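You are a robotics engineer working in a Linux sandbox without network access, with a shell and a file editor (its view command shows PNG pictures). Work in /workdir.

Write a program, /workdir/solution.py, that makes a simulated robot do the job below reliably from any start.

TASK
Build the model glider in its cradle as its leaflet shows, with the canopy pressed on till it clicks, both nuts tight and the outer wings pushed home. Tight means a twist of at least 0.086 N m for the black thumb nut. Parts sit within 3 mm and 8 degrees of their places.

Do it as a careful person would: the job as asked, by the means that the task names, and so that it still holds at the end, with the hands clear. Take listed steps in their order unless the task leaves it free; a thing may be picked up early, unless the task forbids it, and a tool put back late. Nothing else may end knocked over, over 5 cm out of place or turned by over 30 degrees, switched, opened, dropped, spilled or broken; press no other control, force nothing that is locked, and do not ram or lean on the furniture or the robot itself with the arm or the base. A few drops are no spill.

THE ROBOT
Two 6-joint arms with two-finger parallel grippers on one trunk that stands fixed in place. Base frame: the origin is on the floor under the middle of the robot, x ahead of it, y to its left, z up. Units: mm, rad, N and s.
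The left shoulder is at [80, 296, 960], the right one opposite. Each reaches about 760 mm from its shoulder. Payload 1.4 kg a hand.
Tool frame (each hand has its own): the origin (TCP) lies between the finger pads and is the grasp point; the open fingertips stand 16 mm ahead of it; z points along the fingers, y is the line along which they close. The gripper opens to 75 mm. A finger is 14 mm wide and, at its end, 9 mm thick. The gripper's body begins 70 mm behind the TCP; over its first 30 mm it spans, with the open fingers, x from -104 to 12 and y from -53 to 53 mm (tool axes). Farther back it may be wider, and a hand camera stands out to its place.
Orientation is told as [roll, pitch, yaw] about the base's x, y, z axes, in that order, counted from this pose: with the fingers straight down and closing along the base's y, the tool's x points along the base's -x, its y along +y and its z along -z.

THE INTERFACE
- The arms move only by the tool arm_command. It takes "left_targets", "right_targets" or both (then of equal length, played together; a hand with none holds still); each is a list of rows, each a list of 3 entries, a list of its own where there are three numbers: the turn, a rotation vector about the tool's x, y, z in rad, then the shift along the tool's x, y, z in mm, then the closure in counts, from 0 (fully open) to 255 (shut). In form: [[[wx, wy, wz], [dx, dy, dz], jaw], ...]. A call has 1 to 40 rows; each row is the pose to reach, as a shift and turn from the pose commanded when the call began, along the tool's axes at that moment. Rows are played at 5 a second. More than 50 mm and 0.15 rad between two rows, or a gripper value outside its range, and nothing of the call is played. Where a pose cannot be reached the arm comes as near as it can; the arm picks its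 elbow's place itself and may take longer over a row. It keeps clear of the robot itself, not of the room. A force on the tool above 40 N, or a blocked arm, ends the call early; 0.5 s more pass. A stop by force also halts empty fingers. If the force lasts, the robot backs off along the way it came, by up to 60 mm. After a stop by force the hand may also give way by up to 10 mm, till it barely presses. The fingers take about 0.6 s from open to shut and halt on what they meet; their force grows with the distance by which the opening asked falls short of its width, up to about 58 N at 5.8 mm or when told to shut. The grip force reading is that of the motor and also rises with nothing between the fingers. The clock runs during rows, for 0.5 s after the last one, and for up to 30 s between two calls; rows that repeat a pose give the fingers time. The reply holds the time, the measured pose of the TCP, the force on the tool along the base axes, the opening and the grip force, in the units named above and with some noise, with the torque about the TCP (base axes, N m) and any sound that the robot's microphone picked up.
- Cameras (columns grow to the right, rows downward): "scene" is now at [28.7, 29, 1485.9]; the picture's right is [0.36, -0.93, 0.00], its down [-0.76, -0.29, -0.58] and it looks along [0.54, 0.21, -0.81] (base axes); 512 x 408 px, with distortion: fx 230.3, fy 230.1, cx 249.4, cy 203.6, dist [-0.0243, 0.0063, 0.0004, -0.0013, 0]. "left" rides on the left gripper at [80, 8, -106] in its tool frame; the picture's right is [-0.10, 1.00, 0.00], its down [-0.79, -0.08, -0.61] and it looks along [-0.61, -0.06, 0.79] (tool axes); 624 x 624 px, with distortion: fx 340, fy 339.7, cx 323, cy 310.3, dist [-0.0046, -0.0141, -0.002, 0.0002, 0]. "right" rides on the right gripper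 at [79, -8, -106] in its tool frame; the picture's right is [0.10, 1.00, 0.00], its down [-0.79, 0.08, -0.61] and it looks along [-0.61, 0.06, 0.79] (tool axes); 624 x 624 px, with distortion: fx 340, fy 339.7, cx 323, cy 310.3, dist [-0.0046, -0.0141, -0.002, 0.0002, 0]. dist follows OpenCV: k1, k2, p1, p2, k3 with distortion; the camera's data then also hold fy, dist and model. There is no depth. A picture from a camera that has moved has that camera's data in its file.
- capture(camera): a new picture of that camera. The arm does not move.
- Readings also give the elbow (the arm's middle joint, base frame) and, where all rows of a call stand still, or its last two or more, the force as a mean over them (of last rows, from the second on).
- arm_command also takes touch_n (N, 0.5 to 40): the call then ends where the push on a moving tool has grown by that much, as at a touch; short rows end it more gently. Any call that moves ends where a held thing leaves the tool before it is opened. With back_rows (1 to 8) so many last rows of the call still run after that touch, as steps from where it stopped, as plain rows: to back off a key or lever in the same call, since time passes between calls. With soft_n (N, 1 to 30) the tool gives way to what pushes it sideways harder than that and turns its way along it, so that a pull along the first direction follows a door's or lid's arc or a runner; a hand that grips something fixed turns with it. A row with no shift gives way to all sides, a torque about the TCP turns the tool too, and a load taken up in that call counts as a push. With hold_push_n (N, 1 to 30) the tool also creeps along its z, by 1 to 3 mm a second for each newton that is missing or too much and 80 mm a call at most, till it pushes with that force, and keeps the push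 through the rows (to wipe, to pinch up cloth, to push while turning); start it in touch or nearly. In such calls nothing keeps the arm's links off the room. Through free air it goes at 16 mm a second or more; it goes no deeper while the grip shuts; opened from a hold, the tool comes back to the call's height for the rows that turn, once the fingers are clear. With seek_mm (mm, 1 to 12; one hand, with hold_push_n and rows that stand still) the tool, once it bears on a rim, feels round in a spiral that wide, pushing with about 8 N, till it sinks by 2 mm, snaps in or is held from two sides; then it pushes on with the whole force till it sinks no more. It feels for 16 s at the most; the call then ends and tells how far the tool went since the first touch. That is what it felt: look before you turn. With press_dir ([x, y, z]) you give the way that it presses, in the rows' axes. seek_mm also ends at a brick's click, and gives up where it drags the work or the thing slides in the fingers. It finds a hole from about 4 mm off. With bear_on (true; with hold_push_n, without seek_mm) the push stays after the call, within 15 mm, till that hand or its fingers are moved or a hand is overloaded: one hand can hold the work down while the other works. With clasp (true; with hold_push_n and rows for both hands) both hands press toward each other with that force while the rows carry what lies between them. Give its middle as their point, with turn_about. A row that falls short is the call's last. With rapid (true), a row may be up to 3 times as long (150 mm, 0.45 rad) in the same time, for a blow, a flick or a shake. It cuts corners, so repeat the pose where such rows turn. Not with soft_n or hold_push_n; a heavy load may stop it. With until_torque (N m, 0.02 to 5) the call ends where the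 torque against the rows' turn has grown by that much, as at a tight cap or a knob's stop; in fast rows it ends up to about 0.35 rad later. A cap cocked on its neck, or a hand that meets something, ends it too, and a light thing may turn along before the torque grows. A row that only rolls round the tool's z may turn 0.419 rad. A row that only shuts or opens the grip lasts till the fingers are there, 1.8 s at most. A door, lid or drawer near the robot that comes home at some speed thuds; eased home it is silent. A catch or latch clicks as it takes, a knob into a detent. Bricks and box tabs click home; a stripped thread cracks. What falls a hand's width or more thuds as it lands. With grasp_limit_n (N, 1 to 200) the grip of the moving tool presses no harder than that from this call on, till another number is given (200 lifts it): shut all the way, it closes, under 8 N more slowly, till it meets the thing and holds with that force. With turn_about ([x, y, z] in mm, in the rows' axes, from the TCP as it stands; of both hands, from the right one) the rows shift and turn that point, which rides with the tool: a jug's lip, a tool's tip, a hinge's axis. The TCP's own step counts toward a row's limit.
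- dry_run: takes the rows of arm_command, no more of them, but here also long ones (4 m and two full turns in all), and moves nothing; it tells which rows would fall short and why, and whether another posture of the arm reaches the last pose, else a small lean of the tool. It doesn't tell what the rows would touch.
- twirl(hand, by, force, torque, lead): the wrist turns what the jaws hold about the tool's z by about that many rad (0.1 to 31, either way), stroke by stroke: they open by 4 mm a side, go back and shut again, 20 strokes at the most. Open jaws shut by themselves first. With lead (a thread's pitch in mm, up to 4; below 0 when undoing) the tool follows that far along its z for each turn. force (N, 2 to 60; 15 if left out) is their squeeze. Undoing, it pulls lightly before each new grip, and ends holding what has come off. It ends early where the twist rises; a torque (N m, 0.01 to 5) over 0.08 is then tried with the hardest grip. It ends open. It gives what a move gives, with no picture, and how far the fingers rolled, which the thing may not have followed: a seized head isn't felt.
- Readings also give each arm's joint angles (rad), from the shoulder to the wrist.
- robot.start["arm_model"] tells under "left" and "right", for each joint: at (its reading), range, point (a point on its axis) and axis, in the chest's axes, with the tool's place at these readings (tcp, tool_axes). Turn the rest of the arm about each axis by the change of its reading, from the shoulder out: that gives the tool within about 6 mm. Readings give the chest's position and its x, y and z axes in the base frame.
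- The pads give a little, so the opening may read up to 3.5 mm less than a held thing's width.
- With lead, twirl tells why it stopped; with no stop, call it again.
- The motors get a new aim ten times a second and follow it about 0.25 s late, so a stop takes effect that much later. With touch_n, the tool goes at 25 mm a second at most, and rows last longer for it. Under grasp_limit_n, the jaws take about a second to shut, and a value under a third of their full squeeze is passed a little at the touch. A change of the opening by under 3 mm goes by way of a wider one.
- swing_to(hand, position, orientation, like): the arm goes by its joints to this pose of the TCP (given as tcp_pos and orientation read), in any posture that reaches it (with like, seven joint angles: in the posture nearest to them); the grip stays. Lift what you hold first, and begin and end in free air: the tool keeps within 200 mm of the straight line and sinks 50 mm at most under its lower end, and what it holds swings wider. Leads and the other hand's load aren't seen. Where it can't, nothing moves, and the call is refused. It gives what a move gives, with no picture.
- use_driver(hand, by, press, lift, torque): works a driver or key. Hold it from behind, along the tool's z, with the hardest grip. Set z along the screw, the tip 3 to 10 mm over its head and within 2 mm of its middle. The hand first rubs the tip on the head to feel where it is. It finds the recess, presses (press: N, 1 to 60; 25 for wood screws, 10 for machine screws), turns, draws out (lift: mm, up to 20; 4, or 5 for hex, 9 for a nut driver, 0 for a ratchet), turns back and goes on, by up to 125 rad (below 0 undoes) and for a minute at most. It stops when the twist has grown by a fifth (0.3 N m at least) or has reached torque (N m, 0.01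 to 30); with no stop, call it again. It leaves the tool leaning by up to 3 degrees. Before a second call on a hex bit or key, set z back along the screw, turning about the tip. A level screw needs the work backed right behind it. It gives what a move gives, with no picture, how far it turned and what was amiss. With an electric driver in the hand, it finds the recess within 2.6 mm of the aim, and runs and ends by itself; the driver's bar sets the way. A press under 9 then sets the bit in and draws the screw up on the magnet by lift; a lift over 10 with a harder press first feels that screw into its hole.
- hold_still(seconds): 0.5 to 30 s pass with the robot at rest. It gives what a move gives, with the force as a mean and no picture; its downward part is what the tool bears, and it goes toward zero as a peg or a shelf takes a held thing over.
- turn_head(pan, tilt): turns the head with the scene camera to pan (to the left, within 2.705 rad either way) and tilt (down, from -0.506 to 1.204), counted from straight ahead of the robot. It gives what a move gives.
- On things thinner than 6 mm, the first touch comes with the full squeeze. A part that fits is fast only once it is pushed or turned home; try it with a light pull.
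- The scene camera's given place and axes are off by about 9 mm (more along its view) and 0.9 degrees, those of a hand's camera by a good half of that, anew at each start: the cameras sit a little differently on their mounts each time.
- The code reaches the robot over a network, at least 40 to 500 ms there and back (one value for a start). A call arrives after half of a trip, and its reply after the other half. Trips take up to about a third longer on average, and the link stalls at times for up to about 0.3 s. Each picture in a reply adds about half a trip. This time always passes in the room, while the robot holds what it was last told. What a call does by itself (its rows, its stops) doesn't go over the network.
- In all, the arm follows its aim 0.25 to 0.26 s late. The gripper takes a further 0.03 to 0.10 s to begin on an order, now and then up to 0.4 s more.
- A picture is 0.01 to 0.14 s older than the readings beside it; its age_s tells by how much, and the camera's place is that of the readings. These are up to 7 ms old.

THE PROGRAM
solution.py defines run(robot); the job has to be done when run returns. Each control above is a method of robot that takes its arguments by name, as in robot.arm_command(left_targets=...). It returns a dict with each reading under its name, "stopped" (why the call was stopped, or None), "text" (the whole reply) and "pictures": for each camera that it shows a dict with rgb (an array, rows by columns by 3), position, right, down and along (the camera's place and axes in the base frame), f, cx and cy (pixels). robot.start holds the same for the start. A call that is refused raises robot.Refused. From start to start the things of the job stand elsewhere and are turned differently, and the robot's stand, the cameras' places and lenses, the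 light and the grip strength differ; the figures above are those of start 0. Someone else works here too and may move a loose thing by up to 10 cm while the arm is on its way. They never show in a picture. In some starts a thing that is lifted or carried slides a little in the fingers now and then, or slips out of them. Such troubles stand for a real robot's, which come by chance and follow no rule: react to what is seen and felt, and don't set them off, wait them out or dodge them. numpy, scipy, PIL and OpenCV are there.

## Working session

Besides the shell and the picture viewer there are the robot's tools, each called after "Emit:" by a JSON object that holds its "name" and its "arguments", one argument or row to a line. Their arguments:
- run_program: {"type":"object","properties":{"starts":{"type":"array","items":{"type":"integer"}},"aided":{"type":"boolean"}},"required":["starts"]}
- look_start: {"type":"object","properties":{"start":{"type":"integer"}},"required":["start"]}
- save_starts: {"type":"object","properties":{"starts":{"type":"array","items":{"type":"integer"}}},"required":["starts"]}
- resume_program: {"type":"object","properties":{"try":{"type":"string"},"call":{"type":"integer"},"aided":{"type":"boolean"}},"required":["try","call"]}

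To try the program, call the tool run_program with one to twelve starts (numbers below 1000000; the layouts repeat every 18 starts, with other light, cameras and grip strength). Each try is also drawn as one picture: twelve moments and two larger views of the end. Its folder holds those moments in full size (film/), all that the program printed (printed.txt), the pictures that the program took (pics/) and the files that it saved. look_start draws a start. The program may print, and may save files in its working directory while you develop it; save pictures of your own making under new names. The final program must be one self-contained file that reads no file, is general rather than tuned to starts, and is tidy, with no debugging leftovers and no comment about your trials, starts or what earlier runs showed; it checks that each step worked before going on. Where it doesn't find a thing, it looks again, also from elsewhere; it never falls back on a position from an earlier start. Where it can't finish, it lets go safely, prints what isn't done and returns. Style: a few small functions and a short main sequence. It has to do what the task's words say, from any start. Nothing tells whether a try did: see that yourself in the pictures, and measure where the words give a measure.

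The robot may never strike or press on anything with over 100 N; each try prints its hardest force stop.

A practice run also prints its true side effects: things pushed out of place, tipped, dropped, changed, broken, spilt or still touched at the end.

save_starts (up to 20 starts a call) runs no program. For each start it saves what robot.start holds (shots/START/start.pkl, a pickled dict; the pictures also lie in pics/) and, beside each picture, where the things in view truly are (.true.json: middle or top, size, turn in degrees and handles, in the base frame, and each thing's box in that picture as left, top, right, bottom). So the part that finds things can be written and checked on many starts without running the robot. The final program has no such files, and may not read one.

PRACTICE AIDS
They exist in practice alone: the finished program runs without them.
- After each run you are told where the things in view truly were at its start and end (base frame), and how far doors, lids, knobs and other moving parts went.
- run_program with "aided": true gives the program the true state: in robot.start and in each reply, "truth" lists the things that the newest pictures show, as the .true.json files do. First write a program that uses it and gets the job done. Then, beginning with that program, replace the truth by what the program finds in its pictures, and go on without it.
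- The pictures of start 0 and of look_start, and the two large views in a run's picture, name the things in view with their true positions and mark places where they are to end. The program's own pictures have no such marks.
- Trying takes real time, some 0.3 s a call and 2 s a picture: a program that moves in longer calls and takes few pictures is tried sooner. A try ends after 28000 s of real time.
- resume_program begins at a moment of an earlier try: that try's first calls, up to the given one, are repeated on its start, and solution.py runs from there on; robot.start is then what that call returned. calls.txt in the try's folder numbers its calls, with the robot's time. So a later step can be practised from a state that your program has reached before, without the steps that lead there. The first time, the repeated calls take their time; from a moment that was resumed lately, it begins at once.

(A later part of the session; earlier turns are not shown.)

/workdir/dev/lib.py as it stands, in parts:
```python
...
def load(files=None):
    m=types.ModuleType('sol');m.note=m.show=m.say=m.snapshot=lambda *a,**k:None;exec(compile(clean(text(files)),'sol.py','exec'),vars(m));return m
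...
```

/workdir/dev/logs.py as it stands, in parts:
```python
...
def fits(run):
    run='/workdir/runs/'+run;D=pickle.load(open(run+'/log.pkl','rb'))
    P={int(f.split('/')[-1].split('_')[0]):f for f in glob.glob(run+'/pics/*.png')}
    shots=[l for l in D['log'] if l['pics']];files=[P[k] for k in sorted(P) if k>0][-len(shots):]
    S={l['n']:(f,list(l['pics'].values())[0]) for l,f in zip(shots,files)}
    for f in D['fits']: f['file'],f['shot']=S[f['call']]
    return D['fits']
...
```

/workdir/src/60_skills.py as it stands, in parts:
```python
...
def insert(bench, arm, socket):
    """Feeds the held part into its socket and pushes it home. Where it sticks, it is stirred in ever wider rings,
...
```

```bash
cd /workdir && cat src/20_models.py; cat dev/harness.py | head -120; cat dev/tro.sh dev/sum.sh; ls dev
```

```text
# ---------------------------------------------------------------- models of the parts

UP, SPARE_SLOT = (0, 0, 1), (0, 80, 0)
COLOURS = {  # typical colour, tolerance of its tint, darkest and lightest value
    'mat': ((75, 115, 92), 0.03, 40, 190), 'white': ((240, 238, 232), 0.035, 130, 400), 'black': ((42, 44, 43), 0.05, 0, 75),
    'grey': ((107, 111, 111), 0.025, 60, 200), 'slate': ((54, 60, 54), 0.05, 30, 95), 'steel': ((160, 155, 155), 0.05, 70, 400), 'hole': ((120, 110, 100), 1.0, 0, 400),
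    'blue': ((38, 64, 135), 0.08, 50, 230), 'red': ((226, 55, 48), 0.07, 110, 400), 'green': ((58, 185, 92), 0.05, 110, 300),
    'orange': ((237, 122, 38), 0.045, 150, 400), 'yellow': ((160, 135, 22), 0.06, 60, 400), 'brass': ((165, 128, 38), 0.045, 65, 400),
    'olive': ((74, 71, 29), 0.085, 30, 400), 'copper': ((130, 62, 20), 0.08, 35, 300), 'wood': ((152, 106, 61), 0.04, 60, 250), 'ply': ((205, 173, 116), 0.03, 120, 400)}


def mirrored(points):
    points = np.array(points, float)
    return np.vstack([points, points[::-1] * (1, -1, 1)])


def box(x0, x1, y0, y1, z0, z1):
    return np.array(list(product((x0, x1), (y0, y1), (z0, z1))), float)


def slab(outline, z0, z1):
    return mirrored([(x, y, z) for z in (z0, z1) for x, y in outline])


def oblong(x0, x1, half, z):
    return mirrored([(x0, half, z), (x1, half, z)])


def ring(x, z, radius, count=16):
    angles = np.arange(count) * 2 * np.pi / count
    return np.c_[x + radius * np.cos(angles), radius * np.sin(angles), np.full(count, z)]


def upright(x, *profile, count=24):
    """A turned body on a vertical axis, from (height, radius) pairs."""
    return np.vstack([ring(x, z, radius, count) for z, radius in profile])


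def lying(z, *profile, count=20):
    """A turned body along x, from (x, radius) pairs."""
    return upright(z, *profile, count=count)[:, ::-1]


def cradle_shape():
    def cheek(x0, x1, y0, y1, z0, z1):
        return np.array([(x, y, z) for x in (x0, x1) for y, z in ((y0, z0), (y1, z0), (y1, z1), (y0 + ~4.46, z1), (y0, z1 - ~2.26))])
    plate, half, end, top, post, post_half, inner, outer = ~8.46, ~23.54, ~55.14, ~29.76, ~45.54, ~14.40, ~18.51, ~40.99
    cheeks = [cheek(x0, x1, inner, half, top, ~46.66) for x0, x1 in ((-end, -outer), (outer, end))]
    cheeks.append(cheek(~188.05, ~200.11, ~9.44, post_half, post, ~55.70))
    solids = [('ply', slab([(~-71.01, 36), (~223.84, 36)], 0, plate)), ('wood', box(-end, end, -half, half, plate, top)),
              ('wood', box(~182.18, ~205.90, -post_half, post_half, plate, post))]
    return Shape(solids + [('wood', c * (1, side, 1)) for c in cheeks for side in (1, -1)], [('hole', oblong(~-26.76, ~34.45, ~3.69, top), UP)])


def fuselage_shape():
    deck, half, seat, seat_half, tail, tail_half = ~29.76, ~17.82, ~45.71, ~13.71, ~31.57, ~9.15
    sections = [(~-116.56, ~2.92, ~23.14, 15), (~-110.58, ~8.03, ~26.55, 8), (~-98.81, ~12.78, ~29.18, 3), (~-80.57, ~16.35, deck, 0),
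                (~-59.17, half, deck, 0), (~50.91, half, deck, 0), (~80.08, ~13.51, deck, 8), (~107.30, ~6.74, deck, 18)]
    hull = mirrored([(x, w, top - drop) for x, w, top, _ in sections for drop in (0, 1)])
    belly = mirrored([point for x, w, top, low in sections for point in
                      ((x, w - 0.3, top - 1), (x, w - 0.3, 0.6 * low + 0.4 * top), (x, 0.7 * w, 0.9 * low + 0.1 * top), (x, 0.4 * w, low))])
    solids = [('white', hull), ('', belly), ('black', lying(~23.75, (105, 5), (159, 5))), ('black', box(~-30.60, ~29.19, -3, 3, ~-8.09, 0)),
              ('white', slab([(~-3.89, seat_half), (~50.53, seat_half), (~76.06, ~9.75), (~89.26, ~6.03)], deck, seat)),
              ('white', box(~158.80, ~232.09, -tail_half, tail_half, ~17.77, tail))]
    for x, foot, top, radius in ((~19.32, seat, ~63.20, 2.4), (~43.26, seat, ~52.14, 2), (~175.06, tail, ~45.12, 2.4), (~195.02, tail, ~37.89, 2)):
        solids.append(('steel', upright(x, (foot, radius), (top, radius), count=12)))
    holes = [ring(~-68.60, deck, ~7.44, 24), oblong(~-55.16, ~-14.16, ~9.50, deck), oblong(~65.27, ~83.06, ~2.87, seat), oblong(~207.02, ~226.86, ~2.90, tail)]
    x0, x1, z0, z1 = ~-55.58, ~44.25, ~17.96, ~22.00
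    stripe = np.array([(x0, half, z0), (x1, half, z0), (x1, half, z1), (x0, half, z1)])
    return Shape(solids, [('hole', hole, UP) for hole in holes] + [('hole', stripe * (1, side, 1), (0, side, 0)) for side in (1, -1)])


def aerofoil(y, front=-28, rear=28, thickness=1.0):
    profile = [(-28, 0), (-28, ~4.52), (~-25.23, ~7.15), (~-17.18, ~9.60), (-8, 10), (~6.29, ~8.37), (28, ~2.96), (28, 0)]
    return np.array([(front + (x + 28) / 56 * (rear - front), y, z * thickness) for x, z in profile])


def centre_shape():
    end, front, rear, under, over, slope = ~44.37, ~-13.12, ~-3.19, ~3.21, ~6.16, ~0.12
    sections = ((end, 0, 0), (~65.29, 0, 0), (~70.24, ~2.47, ~0.96))
    tongue = np.array([(x, y, z + slope * (y - end)) for y, dx, dz in sections for x in (front + dx, rear - dx) for z in (under + dz, over - dz)])
    return Shape([('white', mirrored(aerofoil(end))), ('black', tongue), ('black', tongue * (1, -1, 1))],
                 [('hole', ring(~-10.13, ~9.85, ~2.84), UP), ('hole', ring(~13.83, ~6.05, ~2.34), UP)])


def wing_shape(colour, side):
    joint = aerofoil(~40.23)
    outer = [joint, aerofoil(~110.49, ~-25.94, ~24.84, ~0.87), aerofoil(~155.09, ~-20.12, ~20.91, ~0.66), aerofoil(170, ~-9.25, ~16.84, ~0.41)]
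    x0, x1, z0, z1 = ~-13.67, ~-2.60, ~3.43, ~6.82
    socket = np.array([(x0, 0, z0), (x1, 0, z0), (x1, 0, z1), (x0, 0, z1)])
    return Shape([('white', np.vstack([aerofoil(0), joint]) * (1, side, 1)), (colour, np.vstack(outer) * (1, side, 1))],
                 [('hole', socket, (0, -side, 0))])


def tailplane_shape():
    top, tip = ~5.74, ~66.18
    return Shape([('orange', slab([(~-21.29, ~12.00), (~-10.30, ~58.09), (~-1.22, tip), (21, tip)], 0, top))],
                 [('hole', ring(~-7.19, top, ~2.93), UP), ('hole', ring(~12.84, top, ~2.41), UP)])


def pod_shape():
    axis, radius, rear, hub, prop, half, tab = ~48.75, ~9.15, ~12.06, ~19.08, ~22.10, ~4.46, ~8.59
    stations = ((3, 0.5, ~2.41), (~15.41, ~1.09, ~4.09), (~30.24, 0.8, ~2.17))
    blade = np.array([(prop + s * dx, y, s * dz) for y, dx, dz in stations for s in (1, -1)] + [(prop + 1, 13, 0), (prop - 1, 13, 0)])
    return Shape([('grey', lying(axis, (~-22.15, ~2.20), (~-17.07, ~7.13), (~-9.11, radius), (rear, radius))),
                  ('copper', lying(axis, (rear, 7.5), (hub, 7.5))), ('black', lying(axis, (hub, ~3.75), (~24.70, ~3.58), (~29.49, 0.5), count=10)),
                  ('black', blade + (0, 0, axis)), ('black', blade * (1, -1, -1) + (0, 0, axis)),
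                  ('slate', box(~-10.57, ~10.49, -half, half, 12, axis - 7)), ('slate', box(-tab, tab, -2.5, 2.5, 0, 12))])


def fin_shape():
    top = ~55.86
    outline = ((~-12.14, 0), (~4.82, ~51.88), (~9.84, top), (~25.66, top), (~29.83, ~51.95), (~25.81, 0))
    return Shape([('blue', mirrored([(x, 3, z) for x, z in outline])), ('', box(-9.5, 9.5, -2.5, 2.5, -11, 0))])


def canopy_shape():
    sections = ((-46, ~5.68, ~1.77), (~-37.92, ~12.07, ~10.95), (~-23.34, ~16.35, ~17.62), (~0.08, ~17.39, ~21.23), (~24.62, ~17.27, ~20.98), (46, ~16.47, ~19.01))
    arch = np.abs([(np.cos(a), np.sin(a)) for a in np.linspace(0, np.pi / 2, 7)]) ** ~0.63
    return Shape([('blue', mirrored([(x, half * c, height * s) for x, half, height in sections for c, s in arch]))])


def battery_shape():
    label = ~16.88
    return Shape([('yellow', box(-20, 20, -9, 9, 0, 24))], [('yellow', oblong(-label, label, ~6.39, 24), UP)])


def weight_shape():
    """The weight, whose bright side mirrors the mat."""
    return Shape([('olive', upright(0, (0, 5.5), (1.5, 7), (22, 7))), ('brass', upright(0, (22, 7), (22.5, 7), (24, 5.5)))])


def nut_shape():
    return Shape([('black', upright(0, (0, 7.9), (1, 8.9), (10, 8.9), (11, 7.9)))])


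def rack_shape(front, rear, half, rail):
    """A holder's plate and its two rails, under a part that lies on them."""
    return Shape([('', box(front, rear, -half, half, -18, -12))]
                 + [('', box(front + 5, rear - 5, y - 4, y + 4, -12, 0)) for y in (rail, -rail)])


def trestle_shape():
    """The fuselage's holder, under the fuselage."""
    cheeks = [box(x, x + 20, y, y + 8, 0, 16) for x, y in product((-60, 36), (-26, 18))]
    return Shape([('', block) for block in (box(-61, 189, -26, 26, -16, 0), box(165, 189, -15, 15, 0, 16), *cheeks)])


def stand_shape():
    """The fin's holder with its spare slot, under the fin."""
    return Shape([('wood', box(-25, 25, -20, 100, -20, 0))], [('hole', oblong(-10.3, 10.3, 3.3, 0) + SPARE_SLOT, UP)])


def finger_shape(side):
    """A finger in the tool's frame, with the jaws shut."""
    sections = ((16, -6.6, 5.7, 0.3, 2.7), (2.2, -18.6, 5.8, 0.35, 5.0), (-12.8, -31.9, 5.9, 1.15, 7.7), (-54.4, -68.7, 6.2, 3.5, 25.0))
    corners = np.array([(x, side * y, z) for z, far, near, inner, outer in sections for x in (far, near) for y in (inner, outer)])
    return Shape([('', corners[k:k + 8]) for k in (0, 4, 8)] + [('', box(-97, 6.2, -25 * side, 26 * side, -64, -55))],
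                 [('hole', corners[[2, 6, 14, 15, 11, 3]], (1, 0, 0)), ('hole', corners[[0, 4, 12, 14, 6, 2]], (0, -side, 0))])


def hand_shape():
    """The gripper's body, the wrist and the camera on its stalk, in the tool's frame."""
    camera = apply(pose((80, 0, -106), ry(-0.66)), box(-15, 15, -24, 24, -28, 0))
    return Shape([('black', box(-104, 12, -53, 53, -100, -62)), ('', upright(-44, (-200, 70), (-125, 70), (-100, 35), count=8)),
                  ('black', camera), ('', box(0, 85, -20, 20, -140, -112))])
# ---- development harness (appended by dev/build.py)
import pickle, traceback, time, base64
LOG, TEXT, PICS, CALLS = [], [], [], [0]; cv2.setNumThreads(1)
def fmt(v, n=1): return '[' + ' '.join('%.*f' % (n, x) for x in v) + ']'
def say(*a, loud=False):
    s = '%d ' % CALLS[0] + ' '.join(map(str, a)); TEXT.append(s)
    if loud: TEXT[-1] += ' !!'
    if 'END' in s or 'Traceback' in s: print(s)
def note(tag, arm, goal=None):
    s = ''
    if goal is not None:
        s = 'err %s rot %s' % (fmt(arm.pose[:3, 3] - goal[:3, 3]), fmt(np.degrees(Rotation.from_matrix(arm.pose[:3, :3] @ goal[:3, :3].T).as_rotvec())))
    say(tag, arm.name[0], 'z%.1f' % arm.pose[2, 3], s, 'lag', fmt((forward(arm.aim) - forward(arm.joints))[:3, 3]), 'F', fmt(arm.force, 0), 'T', fmt(arm.torque, 2), 'dj', fmt((arm.aim - arm.joints) * 1000, 0), 'w%.1f' % arm.width)
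def show(bench, thing, pictures, before, support):
    p = pictures[-1]; now = thing.pose; c = thing.shape.middle
    say('FIT', thing.name, 'q%.2f' % support, 'at', fmt(now[:3, 3]), fmt(np.degrees(Rotation.from_matrix(now[:3, :3]).as_rotvec())), 'moved', fmt(apply(now, c) - apply(before, c)), fmt(np.degrees(Rotation.from_matrix(now[:3, :3] @ before[:3, :3].T).as_rotvec())))
    scene = [t for t in bench.things if t.name != thing.name] + [thing]
    uv = [trace(p, t, scene)[1] for t in scene if t.rides_on(thing)]
    PICS.append(dict(call=p.shot['call'], at=CALLS[0], name=thing.name, uv=np.vstack(uv).astype('f4'), q=support, camera=p.camera, pose=now, before=before, joints=getattr(p, 'joints', None), free=np.packbits(p.free), scene={t.name: t.pose for t in scene}))
class Recorder:
    def __init__(s, robot): s.r, s.start, s.Refused = robot, robot.start, robot.Refused
    def __getattr__(s, name):
        def call(**kw):
            rep = getattr(s.r, name)(**kw); CALLS[0] += 1
            for p in rep.get('pictures', {}).values(): p['call'] = CALLS[0]
            LOG.append(dict(n=CALLS[0], name=name, kw=kw, rep={k: v for k, v in rep.items() if k not in ('pictures', 'arm_model')}, pics={c: {k: v for k, v in p.items() if k != 'rgb'} for c, p in rep.get('pictures', {}).items()}))
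            odd = [l for l in rep['text'].split('\n') if not re.match(r'time|left_|right_|chest|head pan|taken|(left|right) joints allow|truth', l)]
            if odd or rep.get('stopped'): say('  >>', name, rep.get('stopped'), '|', ' '.join(odd)[:400])
            return rep
        return call
def snapshot(bench, tag):
    things = {t.name: (t.place, t.parent.name if t.parent else None) for t in bench.things}
    arms = {a.name: {k: v for k, v in vars(a).items() if isinstance(v, (np.ndarray, int, float)) or k == 'sightings'} for a in bench.arms}
    pickle.dump(dict(things=things, arms=arms, call=CALLS[0]), open('state_%s.pkl' % tag.replace(' ', '_'), 'wb')); say('STATE', tag, 't=%.0f cpu=%.0f' % (time.time() - T0, time.process_time())); flush()
def restore(robot, state):
    start = robot.start
    robot.start = dict(BLANK); bench = Bench(robot); robot.start = start
    every = {t.name: t for t in [bench.cradle, *bench.arms, *bench.parts.values(), *[p.holder for p in bench.parts.values() if p.holder]]}
    for a in bench.arms:
        vars(a).update(state['arms'][a.name])
        for side, finger in a.fingers.items(): finger.place = pose((0, side * a.width / 2, 0))
    for n, (place, parent) in state['things'].items():
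        every[n].place, every[n].parent = place, every.get(parent)
        if parent in ('left', 'right'): every[parent].load = every[n]
    bench.fixtures = fixtures(bench.cradle); CALLS[0] = state['call']
    return bench
BLANK = {h + k: v for h in ('left', 'right') for k, v in (('_orientation', [0, 0, 0]), ('_tcp_pos', [350, 0, 980]), ('_width', 75), ('_ft_torque', [0, 0, 0]), ('_wrist_force', [0, 0, 0]))}
BLANK['text'] = ''
BLANK['pictures'] = {h: dict(position=[0, 0, 0], right=[1, 0, 0], down=[0, 1, 0], along=[0, 0, 1]) for h in ('left', 'right')}
main = run
def run(robot):
    global T0
    T0 = time.time(); robot = Recorder(robot)
    for p in robot.start.get('pictures', {}).values(): p['call'] = 0
    try:
        experiment(restore(robot, pickle.loads(base64.b64decode(STATE))) if STATE else Bench(robot)) if experiment else main(robot)
    except Exception:
        say(traceback.format_exc()[-900:], loud=True)
    finally:
        say('END t=%.0f cpu=%.0f' % (time.time() - T0, time.process_time()), loud=True); flush(); pickle.dump(dict(log=LOG, fits=PICS, start={k: {c: {a: b for a, b in p.items() if a != 'rgb'} for c, p in v.items()} if k == 'pictures' else v for k, v in robot.start.items()}), open('log.pkl', 'wb'))
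def flush(): open('notes.txt', 'w').write('\n'.join(TEXT) + '\n')
#!/bin/bash
# troubles and stopovers, runs of equal lines folded
for r in "$@"; do echo "=== $r"; grep -h "TROUBLE\|STOPOVER\|STOPPED\|FORCED\|HEADING w\|SURVEY\|WRENCHED\|DIVERGED\|  >>" /workdir/runs/${r/_/_start}/notes.txt | grep -v "torque grew\|heard: snap\|heard: click" | sed 's/ !!//; s/TROUBLE/T/; s/STOPOVER/SO/; s/wing centre/centre/g; s/neither arm can bring the .* to its seat/NOPLAN/; s/something is in the way of the/BLOCKED/' | awk '{k=$0; sub(/^[0-9]+ /,"",k); if(k!=p) printf "%s | ", substr($0,1,90); p=k} END{print ""}'; done
#!/bin/bash
# summary of a run's notes
for d in "$@"; do echo "=== $d"; grep -E '!!|heard' runs/${d/_/_start}/notes.txt | grep -v STATE | sed 's/ !!//; s/   >> arm_command None |//' | python3 -c "
import sys,re
out=[];pk=None
for l in sys.stdin:
    l=l.strip()[:130]
    m=re.match(r'(\d+) PECK .*left (\S+)',l)
    if m:
        if pk is None: out.append(m[1]+' pecks'); pk=1
        out[-1]+=' '+m[2]; continue
    pk=None
    m=re.match(r'(\d+) SEATED\? .*? (\d\.\d\d) \[(.*)\]',l)
    if m:
        v=list(map(float,m[3].split())); l='%s seat q%s '%(m[1],m[2])+('[%s]'%m[3] if max(map(abs,v))>1.0 else '')
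    out.append(l)
print(' | '.join(out))
"; done
ba.py
ba_008_start14.pkl
base0.py
base1.py
build.py
cal14.pkl
cal14.py
cams14.pkl
cams14_0.pkl
cams14_1.pkl
cr.pkl
data.py
det.py
drops.py
ed.py
errfit.py
ev.py
evshow.py
fits.py
geo.py
grip.pkl
harness.py
heldq.py
jt.py
kin.py
kin0.py
lib.py
logs.py
map.py
mock.py
models_before3.py
models_fit.py
models_fit2.py
models_src.py
mont.py
off.py
ov.py
p1.py
pk.py
plot.py
pods.py
podsd.py
poses14.pkl
poses14_1.pkl
refine.py
refine2.py
replay.py
sfm.py
shapes.py
sum.sh
survey.py
sv.pkl
tr.py
tro.sh
truth.py
x0.py
x1.py
x2.py
x3.py
x4.py
x5.py
x6.py
x_survey.py
yaw.py
yaw2.py
```

```bash
cd /workdir && cat dev/ed.py dev/tr.py dev/pk.py | head -80; dev/tro.sh 028_109 028_110 028_112 028_119 028_125 028_123 | cut -c1-1500
```

```text
def sub(f,a,b,n=1):
    f='/workdir/'+f;t=open(f).read(); assert a in t,(f,a); open(f,'w').write(t.replace(a,b,n))
def fn(f,name,new):
    """replace a top-level function, or a method if the new text is indented"""
    import re
    f='/workdir/'+f;t=open(f).read();ind='    ' if new.startswith('    ') else ''
    m=re.search(r'^%sdef %s\(.*?(?=\n+%s\S|\n+\S|\Z)'%(ind,name,ind),t,re.S|re.M);assert m,name
    open(f,'w').write(t[:m.start()]+new.rstrip('\n')+t[m.end():]+('' if t[m.end():] else '\n'))
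"""tr.py RUN_START FROM TO name [step]: true centre/yaw/tilt of all things with that name, call by call (only changes)"""
import sys,pickle
D=pickle.load(open('/workdir/runs/'+sys.argv[1].replace('_','_start')+'/log.pkl','rb'));a,b=map(int,sys.argv[2:4]);last=None;out=[]
for e in D['log']:
    if a<=e['n']<=b:
        c=[t for t in e['rep'].get('truth') or [] if sys.argv[4] in t['name'] and ('holder' in sys.argv[4] or 'holder' not in t['name'])]
        s=' '.join('(%d,%d,%d y%d t%d)'%(*t['centre'],t['yaw'],t['tilt']) for t in c)
        if s and s!=last: out.append('%d%s'%(e['n'],s));last=s
print(' '.join(out))
"""pk.py RUN_START FROM TO name [full]: true offsets (from where the part is at call TO) at the ends of pecks"""
import sys,pickle,re,numpy as np
run='/workdir/runs/'+sys.argv[1].replace('_','_start');a,b=map(int,sys.argv[2:4]);name=sys.argv[4];full=len(sys.argv)>5
NUT=name;name='nut' if 'nut' in name else name
D=pickle.load(open(run+'/log.pkl','rb'));T={e['n']:e['rep'].get('truth') for e in D['log']}
def find(n,name,near=None):
    c=[t for t in T.get(n) or [] if name in t['name'] and ('holder' in name or 'holder' not in t['name'])]
    if not c: return None
    if len(c)>1: c.sort(key=lambda t:-t['centre'][0]*(1 if NUT=='tail nut' else -1)+1000*(t['centre'][2]<790) if near is None else np.linalg.norm(np.array(t['centre'])-near))
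    return c[0]
ref=next(find(n,name) for n in range(b,0,-1) if find(n,name));print('ref',ref['centre'],ref['yaw'],ref['tilt'])
def tr(n):
    t=find(n,name,ref['centre'])
    return '' if not t else 'T(%+d %+d %+d y%+d t%d)'%(*(np.array(t['centre'])-ref['centre']),(t['yaw']-ref['yaw']+180)%360-180,t['tilt'])
lines=[l.rstrip() for l in open(run+'/notes.txt') if l.split()[0].isdigit() and a<=int(l.split()[0])<=b]
last=None;poise=None
for l in lines:
    n=int(l.split()[0])
    if full:
        l=re.sub(r' (T|dj) \[[^]]*\]','',l)
        if sys.argv[5]=='1' or re.search(sys.argv[5],l): print(l[:150],tr(n))
        continue
    if ' poise' in l: poise=n
    if ' adv' in l: last=l
    if 'PECK' in l: print(n,'poise',tr(poise),'end',tr(n),re.search(r'adv \S+ \S+',last)[0],re.search(r'err \[[^]]*\]',last)[0],l[l.index('['):-3])
=== 028_109
51 SURVEY weight 1.05 fin 1.09 pod 1.07 | 51 SO battery left 0.9 [399.7 348.4 740.0 0.0 0.0 3.1] | 78 SO canopy left 2.3 [499.8 408.2 740.0 0.0 0.0 1.6] | 102 SO pod left 1.1 [479.5 224.6 740.0 0.0 0.0 1.6] | 126 SO fin left 1.3 [601.1 184.2 760.0 0.0 0.0 0.1] | 160 T fuselage the fuselage has slid in the fingers | 165 T fuselage BLOCKED right hand | 205 STOPPED BLOCKED right hand | 
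=== 028_110
49 SURVEY fusela 1.04 batter 0.95 weight 0.95 canopy 1.00 fin 1.08 red wi 1.01 | 49 SO fin left 1.6 [588.5 90.8 760.0 0.0 0.0 0.1] | 286 T centre there is no room to take the centre that way | 480 HEADING centre 0.3 | 480 FORCED | 510 HEADING centre 1.7 | 538 HEADING centre 2.0 | 565 HEADING centre 2.2 | 590 HEADING centre 2.6 | 591 SO tail nut left 2.4 [392.2 287.9 740.0 0.0 0.0 0.3] | 927 T fin the fin does not go in | 1063 T fin the fin has slid in the fingers | 1109 T fin the fin's holder does not show in its place | 1194 STOPPED the fin's holder does not show in its place | 
=== 028_112
55 SURVEY batter 1.09 weight 1.06 fin 1.08 | 55 SO wing nut left 3.7 [446.3 288.2 740.0 0.0 0.0 1.8] | 84 SO pod left 1.4 [424.2 185.5 740.0 0.0 0.0 0.8] | 110 SO fin left 1.2 [556.9 191.3 760.0 0.0 0.0 0.1] | 346 T centre there is no room to take the centre that way | 544 HEADING centre -1.0 | 573 HEADING centre -1.2 | 601 HEADING centre -1.4 | 630 HEADING centre 0.3 | 659 HEADING centre 0.4 | 889 T fin the fuselage does not show in its place | 946 T fin the fin lies elsewhere | 950 SO pod left 1.2 [423.1 188.1 740.0 0.0 0.0 0.0] | 979 T fin NOPLAN | 979 SO pod left 1.4 [423.1 188.1 740.0 0.0 0.0 0.0] | 1003 T fin NOPLAN | 1003 SO pod left 1.4 [423.1 188.1 740.0 0.0 0.0 0.0] | 1030 T fin NOPLAN | 1030 SO pod left 1.9 [423.1 188.1 740.0 0.0 0.0 0.0] | 1052 T fin NOPLAN | 1052 SO pod left 2.0 [423.1 188.1 740.0 0.0 0.0 0.0] | 1078 T fin the pod is not where it was | 1078 T fin NOPLAN | 1078 STOPPED NOPLAN | 
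=== 028_119
52 SURVEY batter 1.08 weight 0.96 | 52 SO fin left 1.2 [550.8 137.4 760.0 0.0 0.0 0.2] | 467 HEADING centre -0.2 | 673 T fin the left arm cannot reach that far | 753 T fin the fin does not go in | 781 SO fin left 1.2 [531.3 58.7 760.0 0.0 0.0 0.2] | 783 T fin the fin lies elsewhere | 783 SO pod left 1.6 [433.2 199.2 740.0 0.0 0.0 0.0] | 808 T fin NOPLAN | 808 SO pod left 1.1 [433.2 199.2 740.0 0.0 0.0 0.0] | 834 T fin NOPLAN | 834 SO pod left 1.4 [433.2 199.2 740.0 0.0 0.0 0.0] | 860 T fin NOPLAN | 860 SO pod left 1.9 [433.2 199.2 740.0 0.0 0.0 0.0] | 883 T fin NOPLAN | 883 SO pod left 1.9 [433.2 199.2 740.0 0.0 0.0 0.0] | 908 T fin NOPLAN | 908 SO pod left 2.1 [433.2 199.2 740.0 0.0 0.0 0.0] | 933 T fin NOPLAN | 933 SO pod left 2.2 [433.2 199.2 740.0 0.0 0.0 0.0] | 958 T fin NOPLAN | 958 STOPPED NOPLAN | 
=== 028_125
49 SURVEY fusela 1.09 batter 0.98 weight 0.96 fin 1.03 red wi 0.99 | 49 SO tail nut left 2.4 [383.4 271.3 740.0 0.0 0.0 -0.8] | 348   >> arm_command stopped in row 8 (left hand): the held thing left the tool; the comma | 348 T wing nut the left arm was stopped: stopped in row 8 (left hand): the held thing left | 365 SURVEY  | 365 SO pod left 1.6 [440.8 208.7 740.0 0.0 0.0 0.8] | 393 T wing nut NOPLAN | 393 SO pod left 1.4 [440.8 208.7 740.0 0.0 0.0 0.8] | 421 T wing nut the pod is not where it was | 421 SO tail nut left 2.4 [403.3 251.3 740.0 0.0 0.0 -0.5] | 429 T wing nut BLOCKED left hand | 433 SO tail nut left 2.4 [403.3 251.3 740.0 0.0 0.0 -1.0] | 449 T wing nut BLOCKED left hand | 462 SO tail nut left 2.4 [403.3 251.3 740.0 0.0 0.0 -0.3] | 479 T wing nut BLOCKED left hand | 491 SO tail nut left 2.4 [403.3 251.3 740.0 0.0 0.0 -1.3] | 507 T wing nut BLOCKED left hand | 521 SO tail nut left 2.4 [403.3 251.3 740.0 0.0 0.0 0.0] | 539 T wing nut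 BLOCKED left hand | 553 SO tail nut left 2.4 [403.3 251.3 740.0 -0.0 -0.0 -1.6] | 568 T wing nut BLOCKED left hand | 580 SO tail nut left 2.4 [403.3 251.3 740.0 0.0 0.0 0.3] | 598 T wing nut BLOCKED left hand | 598 STOPPED BLOCKED left hand | 
=== 028_123
57 SURVEY batter 1.02 wing n 1.08 fin 1.05 | 57 SO canopy left 2.1 [457.8 286.6 740.0 0.0 0.0 1.6] | 83 SO wing nut right 5.3 [297.9 265.9 740.0 0.0 0.0 2.1] | 113 T wing nut the wing nut lies elsewhere | 320 T centre there is no room to take the centre that way | 332 SO pod left 1.3 [395.7 163.7 740.0 0.0 0.0 0.8] | 363 T centre the pod is not where it was | 363 SO wing nut left 3.1 [398.3 166.3 740.0 -0.0 -0.0 -2.1] | 376 T centre the fingers missed the wing nut | 380 SO tail nut left 2.4 [397.9 266.3 740.0 0.0 0.0 0.0] | 408 T centre NOPLAN | 408 STOPPED NOPLAN | 
```

```bash
cd /workdir && sed -n '/^1[4-9][0-9] /p' runs/028_start109/notes.txt | cut -c1-220 | head -60
```

```text
141 open l z795.6  lag [0.4 0.5 0.9] F [1 0 1] T [0.02 0.02 -0.01] dj [1 -1 -2 2 1 1] w15.9
142 lift l z799.3 err [-2.6 1.2 -4.3] rot [0.2 0.7 0.1] lag [3.5 -0.8 7.8] F [-0 -0 0] T [0.01 -0.04 0.04] dj [0 -11 -6 -0 1 0] w15.9
143 lift l z826.7 err [0.6 -0.1 1.1] rot [-0.1 -0.2 0.0] lag [0.8 -0.3 4.7] F [-0 -0 -0] T [-0.01 -0.01 0.01] dj [-0 -7 -5 6 0 -0] w15.9
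145 FIT fin q0.75 at [605.6 184.3 759.2] [0.4 -0.2 3.7] moved [1.5 -0.8 -0.8] [0.4 -0.2 -4.5]
145 PLAN fuselage right 1.4 [14 0 30 0 -30 0]  !!
148 FIT fuselage q0.85 at [463.9 -225.3 752.5] [-0.7 -0.0 -1.9] moved [0.8 1.6 -3.5] [-0.7 -0.0 0.1]
150 poise r z800.2 err [0.5 0.3 -0.2] rot [0.3 -0.0 -0.0] lag [-2.4 -0.7 -4.1] F [1 -1 1] T [0.02 -0.02 0.03] dj [1 7 6 -4 -4 2] w48.1
151 FIT fuselage q0.72 at [462.1 -223.8 753.3] [0.0 0.3 -1.9] moved [-1.7 1.2 -3.0] [0.0 0.3 0.0]
153 poise r z782.5 err [-0.1 -0.9 -0.6] rot [-0.3 0.1 -0.1] lag [-1.9 0.5 -3.4] F [-2 0 1] T [0.00 0.04 0.00] dj [-0 6 7 -9 5 -1] w44.2
154 poise r z782.2 err [0.2 -0.4 -0.9] rot [-0.1 -0.1 -0.0] lag [-2.1 0.7 -2.8] F [0 -0 -0] T [-0.01 -0.01 -0.04] dj [0 4 5 -3 6 -2] w44.2
155 shut 35.6 r z781.9 err [-0.1 0.2 -1.2] rot [-0.1 -0.1 -0.0] lag [-1.8 0.0 -2.5] F [-1 0 1] T [0.03 -0.08 0.04] dj [-2 4 4 -2 7 0] w34.7
156 lift r z785.9 err [-3.8 -1.5 -4.1] rot [0.1 1.0 0.0] lag [3.3 1.9 5.8] F [0 -0 -1] T [-0.01 -0.03 0.06] dj [3 -12 -4 -1 -0 -2] w34.7
157 lift r z810.5 err [-1.8 0.1 -1.4] rot [0.1 0.7 0.2] lag [3.5 1.3 6.0] F [2 -0 -2] T [0.04 0.00 0.01] dj [4 -12 -3 -4 -7 -4] w34.7
158 FIT fuselage q0.64 at [460.4 -223.6 781.6] [0.3 0.8 -1.9] moved [0.5 -0.1 -0.0] [0.3 -0.2 -0.1]
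158 FIT fuselage q0.64 at [460.4 -223.6 781.6] [0.3 0.8 -1.9] moved [0.5 -0.1 -0.0] [0.3 -0.2 -0.1]
158 outlook (-70, 70, 25) -0.53
160 FIT fuselage q0.18 at [392.5 160.0 817.6] [0.1 0.2 -0.4] moved [0.5 -0.3 -0.0] [0.2 0.1 -0.5]
160 FIT fuselage q0.24 at [390.0 159.4 815.5] [-1.2 -1.5 0.1] moved [-2.8 0.3 -0.2] [-1.1 -1.7 -0.0]
160 FIT fuselage q0.30 at [385.2 159.9 828.8] [0.6 17.7 0.4] moved [-1.9 0.3 2.3] [0.7 3.2 0.2]
160 FIT fuselage q0.30 at [406.6 159.3 806.9] [-0.7 -19.6 1.0] moved [4.9 0.8 -1.9] [-0.7 -5.5 0.8]
160 FIT fuselage q0.00 at [384.8 159.7 829.3] [-0.1 28.8 0.0] moved [0.0 0.0 0.0] [0.0 0.0 0.0]
160 FIT fuselage q0.29 at [407.7 159.8 810.7] [0.6 -32.3 1.5] moved [0.1 0.7 2.4] [0.4 -3.8 1.5]
160 FIT fuselage q0.22 at [387.6 159.8 843.4] [-1.8 44.8 -1.5] moved [4.4 -1.5 7.2] [-2.1 -1.2 -0.7]
160 FIT fuselage q0.28 at [408.2 159.1 810.8] [-0.9 -47.8 2.0] moved [-6.4 1.4 1.9] [-1.4 -2.2 1.3]
160 TROUBLE fuselage the fuselage has slid in the fingers !!
161 lift r z848.9 err [-1.0 -2.4 -5.3] rot [-0.9 0.5 0.1] lag [1.9 0.5 2.6] F [-1 -2 -1] T [0.00 -0.02 -0.01] dj [-2 -6 3 -6 -2 -1] w26.9
164 FIT fuselage q0.10 at [464.8 -223.6 794.5] [-0.7 -0.2 -2.4] moved [0.1 0.0 -0.4] [-0.7 0.6 -0.4]
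164 FIT fuselage q0.21 at [460.5 -225.7 797.7] [-0.3 0.4 -0.0] moved [-3.9 0.1 2.1] [-0.3 1.2 1.9]
164 FIT fuselage q0.12 at [463.7 -224.2 798.8] [0.6 12.6 -0.7] moved [2.9 0.7 0.2] [0.4 -1.0 1.3]
164 FIT fuselage q0.22 at [478.0 -223.6 785.6] [-0.2 -20.9 -0.7] moved [3.0 1.4 0.0] [-0.2 -5.8 1.2]
164 FIT fuselage q0.00 at [457.6 -223.5 806.0] [0.5 27.9 -2.0] moved [0.0 0.0 0.0] [0.0 0.0 0.0]
164 FIT fuselage q0.23 at [483.4 -224.9 787.2] [-0.7 -29.5 -1.6] moved [6.2 -0.3 -0.4] [-0.2 -0.1 0.3]
164 FIT fuselage q0.14 at [458.0 -223.4 814.6] [0.7 44.6 -2.1] moved [2.0 -0.2 0.9] [-0.2 -0.5 -0.1]
164 FIT fuselage q0.26 at [493.1 -225.2 784.5] [-0.3 -43.7 -0.9] moved [10.8 -0.5 -3.4] [0.2 2.9 1.0]
165 poise r z809.9 err [5.6 0.6 22.2] rot [0.1 -1.5 0.1] lag [-7.3 -1.1 -26.5] F [-5 -1 15] T [-0.09 0.27 0.06] dj [-0 60 26 -52 2 -3] w26.0
165 TROUBLE fuselage something is in the way of the right hand !!
166 lift r z813.5 err [-0.1 0.9 -4.4] rot [-0.1 0.1 0.1] lag [-1.7 -0.9 -1.2] F [-0 -1 0] T [0.01 -0.06 0.03] dj [-3 2 -3 12 4 -2] w26.0
167 lift r z837.9 err [-2.7 -0.4 -2.0] rot [0.1 0.7 0.1] lag [4.2 0.2 6.5] F [-0 -0 -1] T [0.03 0.02 0.03] dj [-1 -9 -9 -0 -1 -2] w26.0
169 FIT fuselage q0.08 at [461.2 -223.9 787.6] [0.0 -0.3 -2.3] moved [0.7 -0.1 -0.1] [0.0 -0.7 -0.5]
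169 FIT fuselage q0.14 at [465.5 -225.2 790.3] [0.2 0.7 1.2] moved [5.6 2.0 1.5] [0.2 0.3 3.0]
169 FIT fuselage q0.17 at [454.7 -224.2 792.2] [1.3 15.7 -0.2] moved [-0.9 1.1 -2.8] [1.3 1.0 1.4]
169 FIT fuselage q0.20 at [472.5 -224.4 778.2] [0.6 -20.6 -1.4] moved [1.8 -0.2 -0.7] [0.7 -6.6 0.4]
169 FIT fuselage q0.00 at [453.0 -224.0 800.3] [0.5 29.0 -1.8] moved [0.0 0.0 0.0] [0.0 0.0 0.0]
169 FIT fuselage q0.25 at [475.0 -225.3 780.3] [-2.6 -26.7 -0.9] moved [4.4 1.5 -2.3] [-2.3 1.6 0.2]
169 FIT fuselage q0.12 at [452.2 -224.1 809.6] [1.2 46.6 -0.9] moved [0.3 0.7 0.7] [0.7 0.4 0.6]
169 FIT fuselage q0.24 at [482.1 -225.3 781.6] [-1.3 -41.2 -0.8] moved [6.3 0.5 -0.6] [-0.7 4.3 0.5]
170 poise r z809.7 err [6.6 0.9 22.0] rot [0.3 -1.9 0.1] lag [-8.3 -1.3 -26.4] F [-6 -1 15] T [-0.12 0.21 -0.03] dj [1 60 21 -41 -2 -3] w26.0
170 TROUBLE fuselage something is in the way of the right hand !!
171 lift r z813.0 err [-0.2 -0.4 -4.7] rot [-0.1 0.3 -0.1] lag [-1.8 0.4 -0.7] F [2 1 -0] T [0.02 -0.06 0.04] dj [1 0 -1 9 1 -2] w26.0
172 lift r z838.8 err [-2.8 1.4 -0.9] rot [-0.2 0.8 0.2] lag [4.1 -0.4 5.4] F [2 -0 0] T [-0.02 0.04 -0.04] dj [-4 -9 -2 -10 2 -1] w26.0
174 FIT fuselage q0.09 at [460.2 -224.0 788.5] [-0.2 0.7 -2.6] moved [0.6 -0.4 -0.4] [-0.2 0.2 -0.7]
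174 FIT fuselage q0.13 at [459.3 -225.2 791.1] [0.4 -0.5 0.9] moved [-0.9 1.7 3.5] [0.4 -1.0 2.8]
174 FIT fuselage q0.18 at [455.1 -224.3 791.6] [2.3 16.2 -1.0] moved [-0.1 0.1 -4.0] [2.1 1.3 0.7]
174 FIT fuselage q0.19 at [472.3 -224.9 779.4] [0.0 -21.5 -1.9] moved [1.2 -0.5 1.1] [0.1 -7.6 0.1]
174 FIT fuselage q0.00 at [452.6 -223.9 800.5] [0.5 29.1 -2.0] moved [0.0 0.0 0.0] [0.0 0.0 0.0]
174 FIT fuselage q0.25 at [473.8 -224.2 781.0] [-0.0 -26.2 -0.8] moved [4.0 1.0 -2.1] [0.2 2.0 1.1]
174 FIT fuselage q0.15 at [450.0 -223.4 811.6] [1.7 47.3 -2.1] moved [-1.8 0.3 1.8] [0.7 1.0 -0.5]
174 FIT fuselage q0.24 at [482.1 -225.9 781.8] [-1.8 -42.7 -1.4] moved [5.0 0.1 0.2] [-1.1 2.6 -0.0]
175 poise r z810.1 err [7.6 1.1 22.4] rot [0.3 -2.0 -0.1] lag [-9.3 -1.6 -26.8] F [-5 -0 14] T [-0.13 0.23 -0.03] dj [0 58 25 -41 1 0] w26.0
175 TROUBLE fuselage something is in the way of the right hand !!
```

```bash
cd /workdir && python3 dev/tr.py 028_109 150 205 fuselage; python3 - <<'E'
import pickle
D=pickle.load(open('/workdir/runs/028_start109/log.pkl','rb'))
for e in D['log']:
    if 155<=e['n']<=165: print(e['n'],e['name'],e['rep']['right_width'],e['rep']['right_grasp_force'],e['rep']['right_tcp_pos'])
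E
ls runs/028_start109/pics | head -80 | tail -20; ls runs/028_start109/pics | wc -l; cat dev/fits.py | head -40
```

```text
150(521,-233,783 y-92 t0) 155(521,-233,784 y-92 t0) 156(517,-233,786 y-92 t1) 157(518,-233,810 y-92 t1) 159(445,150,809 y-90 t13) 161(443,147,810 y-90 t13) 162(445,152,837 y-90 t12) 163(525,-232,792 y-92 t4) 165(529,-231,783 y-92 t0) 166(529,-232,784 y-92 t0) 167(526,-231,807 y-91 t1) 168(521,-232,787 y-91 t2) 170(531,-230,783 y-92 t0) 171(530,-231,784 y-92 t0) 172(526,-231,809 y-92 t1) 173(520,-232,787 y-92 t2) 175(532,-230,783 y-92 t0) 176(531,-231,784 y-92 t0) 177(528,-230,808 y-92 t1) 178(521,-232,788 y-92 t2) 180(534,-230,783 y-92 t0) 181(533,-230,784 y-92 t0) 182(530,-231,807 y-92 t1) 183(522,-232,788 y-92 t2) 185(535,-230,783 y-92 t0) 186(534,-230,784 y-92 t0) 187(531,-230,808 y-92 t1) 188(521,-232,787 y-92 t2) 190(535,-230,783 y-92 t0) 191(535,-230,784 y-92 t0) 192(531,-230,807 y-92 t1) 193(523,-232,789 y-91 t2) 195(536,-229,783 y-91 t0) 196(535,-229,784 y-91 t0) 197(531,-230,808 y-91 t1) 198(522,-232,789 y-91 t2) 200(542,-229,783 y-91 t1) 201(541,-229,784 y-91 t0) 202(537,-229,808 y-91 t1) 203(522,-232,789 y-91 t2) 205(536,-230,783 y-91 t0)
155 arm_command 34.7 52.7 [477.4, -228.3, 791.0]
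156 arm_command 34.7 52.7 [473.7, -229.9, 794.7]
157 arm_command 34.7 52.6 [475.4, -228.3, 819.2]
102_left.json
102_left.png
112_left.json
112_left.png
114_left.json
114_left.png
123_left.json
123_left.png
126_left.json
126_left.png
129_left.json
129_left.png
139_left.json
139_left.png
141_left.json
141_left.png
149_left.json
149_left.png
152_left.json
152_left.png
118
"""fits.py size RUN:AT[-AT][:name] ... : overlays of the fits made in runs; size<0 shows whole pictures"""
import sys,pickle,glob,cv2,numpy as np
sys.path.insert(0,'/workdir/dev')
from geo import save
import logs
size=int(sys.argv[1]);whole=size<0;size=abs(size);ims=[];C={}
for spec in sys.argv[2:]:
    run,at,name=(spec+':').split(':')[:3];a,b=(at.split('-')*2)[:2]
    run=run.replace('_','_start')
    if run not in C: C[run]=logs.fits(run)
    for f in C[run]:
        if int(a)<=f['at']<=int(b) and name in f['name']:
            im=cv2.imread(f['file'])[...,::-1];uv=f['uv'] if len(f['uv']) else np.array([[0,0],[623,623.]])
            c=(uv.min(0)+uv.max(0))/2;s=size/(np.ptp(uv,axis=0).max()+40)
            if whole: c,s=np.array([312,312]),size/624
            M=np.array([[-s,0,size/2+s*c[0]],[0,-s,size/2+s*c[1]]])
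            im=cv2.warpAffine(im,M,(size,size),flags=cv2.INTER_CUBIC if s>1 else cv2.INTER_AREA)
            for u in np.rint(uv@M[:,:2].T+M[:,2]).astype(int).clip(1,size-1): im[u[1],u[0]]=(255,0,255);im[u[1]-1,u[0]]=(255,255,255)
            cv2.putText(im,'%s %d %s %.2f'%(run.split('start')[1],f['at'],f['name'],f['q']),(3,14),0,.5,(255,255,0));ims.append(im)
save(ims[:20],'/tmp/m1.png',min(len(ims),1600//size))Traceback (most recent call last):
  File "<stdin>", line 4, in <module>
KeyError: 'right_width'
```

```bash
cd /workdir && python3 - <<'E'
import pickle
D=pickle.load(open('/workdir/runs/028_start109/log.pkl','rb'))
for e in D['log']:
    if 155<=e['n']<=165 and 'right_width' in e['rep']: print(e['n'],e['name'],e['rep']['right_width'],e['rep']['right_grasp_force'],e['rep']['right_tcp_pos'],e['rep']['right_orientation'])
E
python3 - <<'E'
import sys,pickle,cv2,numpy as np
sys.path.insert(0,'/workdir/dev')
import logs
F=logs.fits('028_start109');ims=[]
seen=set()
for f in F:
    if f['at'] in(158,160,164) and f['at'] not in seen:
        seen.add(f['at']);im=cv2.imread(f['file'])
        for u in np.rint(f['uv']).astype(int).clip(0,623): im[u[1],u[0]]=(255,0,255)
        ims.append(cv2.resize(im[::-1,::-1],(500,500),interpolation=cv2.INTER_AREA))
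cv2.imwrite('/tmp/m1.png',np.hstack(ims))
E
```

```text
155 arm_command 34.7 52.7 [477.4, -228.3, 791.0] [0.0, -0.574, 0.007]
156 arm_command 34.7 52.7 [473.7, -229.9, 794.7] [0.002, -0.557, 0.007]
157 arm_command 34.7 52.6 [475.4, -228.3, 819.2] [0.002, -0.562, 0.009]
159 arm_command 26.9 52.5 [396.4, 162.7, 854.3] [0.038, -0.546, 0.023]
161 arm_command 26.9 52.8 [395.6, 160.3, 857.0] [0.021, -0.536, 0.031]
162 arm_command 26.9 52.9 [395.8, 164.2, 884.6] [0.066, -0.56, 0.011]
163 arm_command 26.0 53.2 [479.4, -227.9, 832.1] [0.0, -0.591, 0.009]
165 arm_command 26.0 53.0 [482.6, -227.9, 819.2] [0.002, -0.604, 0.007]
```

View /tmp/m1.png

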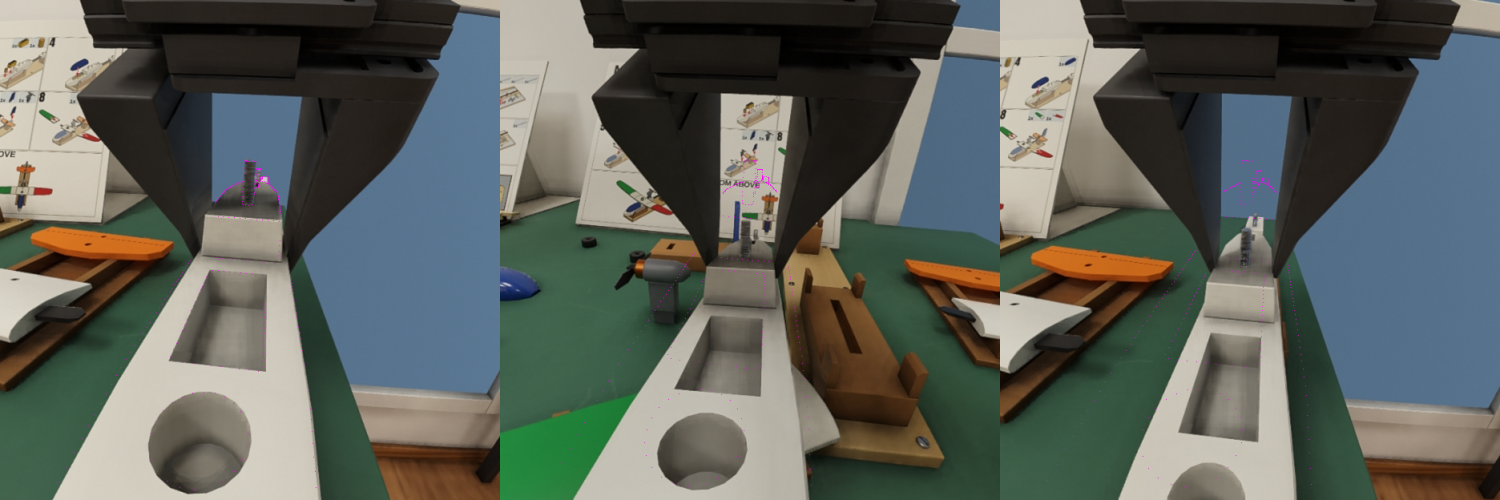

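```bash
cd /workdir && for s in 108 109 110 111 112 114 116 119 121 123 124 125; do echo -n "$s: "; tail -1 runs/028_start$s/notes.txt; done; python3 - <<'E'
import pickle
for s in (114,116,121,124):
    D=pickle.load(open('/workdir/runs/028_start%d/log.pkl'%s,'rb'))
    t=[e['rep']['time'] for e in D['log'] if 'time' in e['rep']];print(s,t[-1],len(D['log']),sum(e['name']=='capture' for e in D['log']))
E
grep STATE runs/028_start124/notes.txt | tr '\n' ';'
```

```text
108: 570 END t=1067 cpu=145 !!
109: 225 END t=535 cpu=83 !!
110: 1204 END t=2281 cpu=183 !!
111: 565 END t=1005 cpu=113 !!
112: 1080 END t=1903 cpu=181 !!
114: 865 END t=1831 cpu=168 !!
116: 1317 END t=2402 cpu=202 !!
119: 960 END t=1813 cpu=152 !!
121: 901 END t=1957 cpu=166 !!
123: 410 END t=998 cpu=162 !!
124: 842 END t=1934 cpu=153 !!
125: 616 END t=1302 cpu=246 !!
114 1696.7 865 209
116 2398.8 1317 263
121 1913.0 901 224
124 1948.1 842 209
49 STATE surveyed t=318 cpu=49;120 STATE fuselage t=442 cpu=60;162 STATE battery t=507 cpu=64;206 STATE weight t=596 cpu=72;245 STATE canopy t=655 cpu=77;288 STATE tailplane t=738 cpu=85;329 STATE wing centre t=816 cpu=91;481 STATE wing nut t=1134 cpu=103;628 STATE tail nut t=1438 cpu=114;669 STATE fin t=1508 cpu=120;715 STATE pod t=1598 cpu=128;769 STATE green wing t=1740 cpu=137;840 STATE red wing t=1929 cpu=153;
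```

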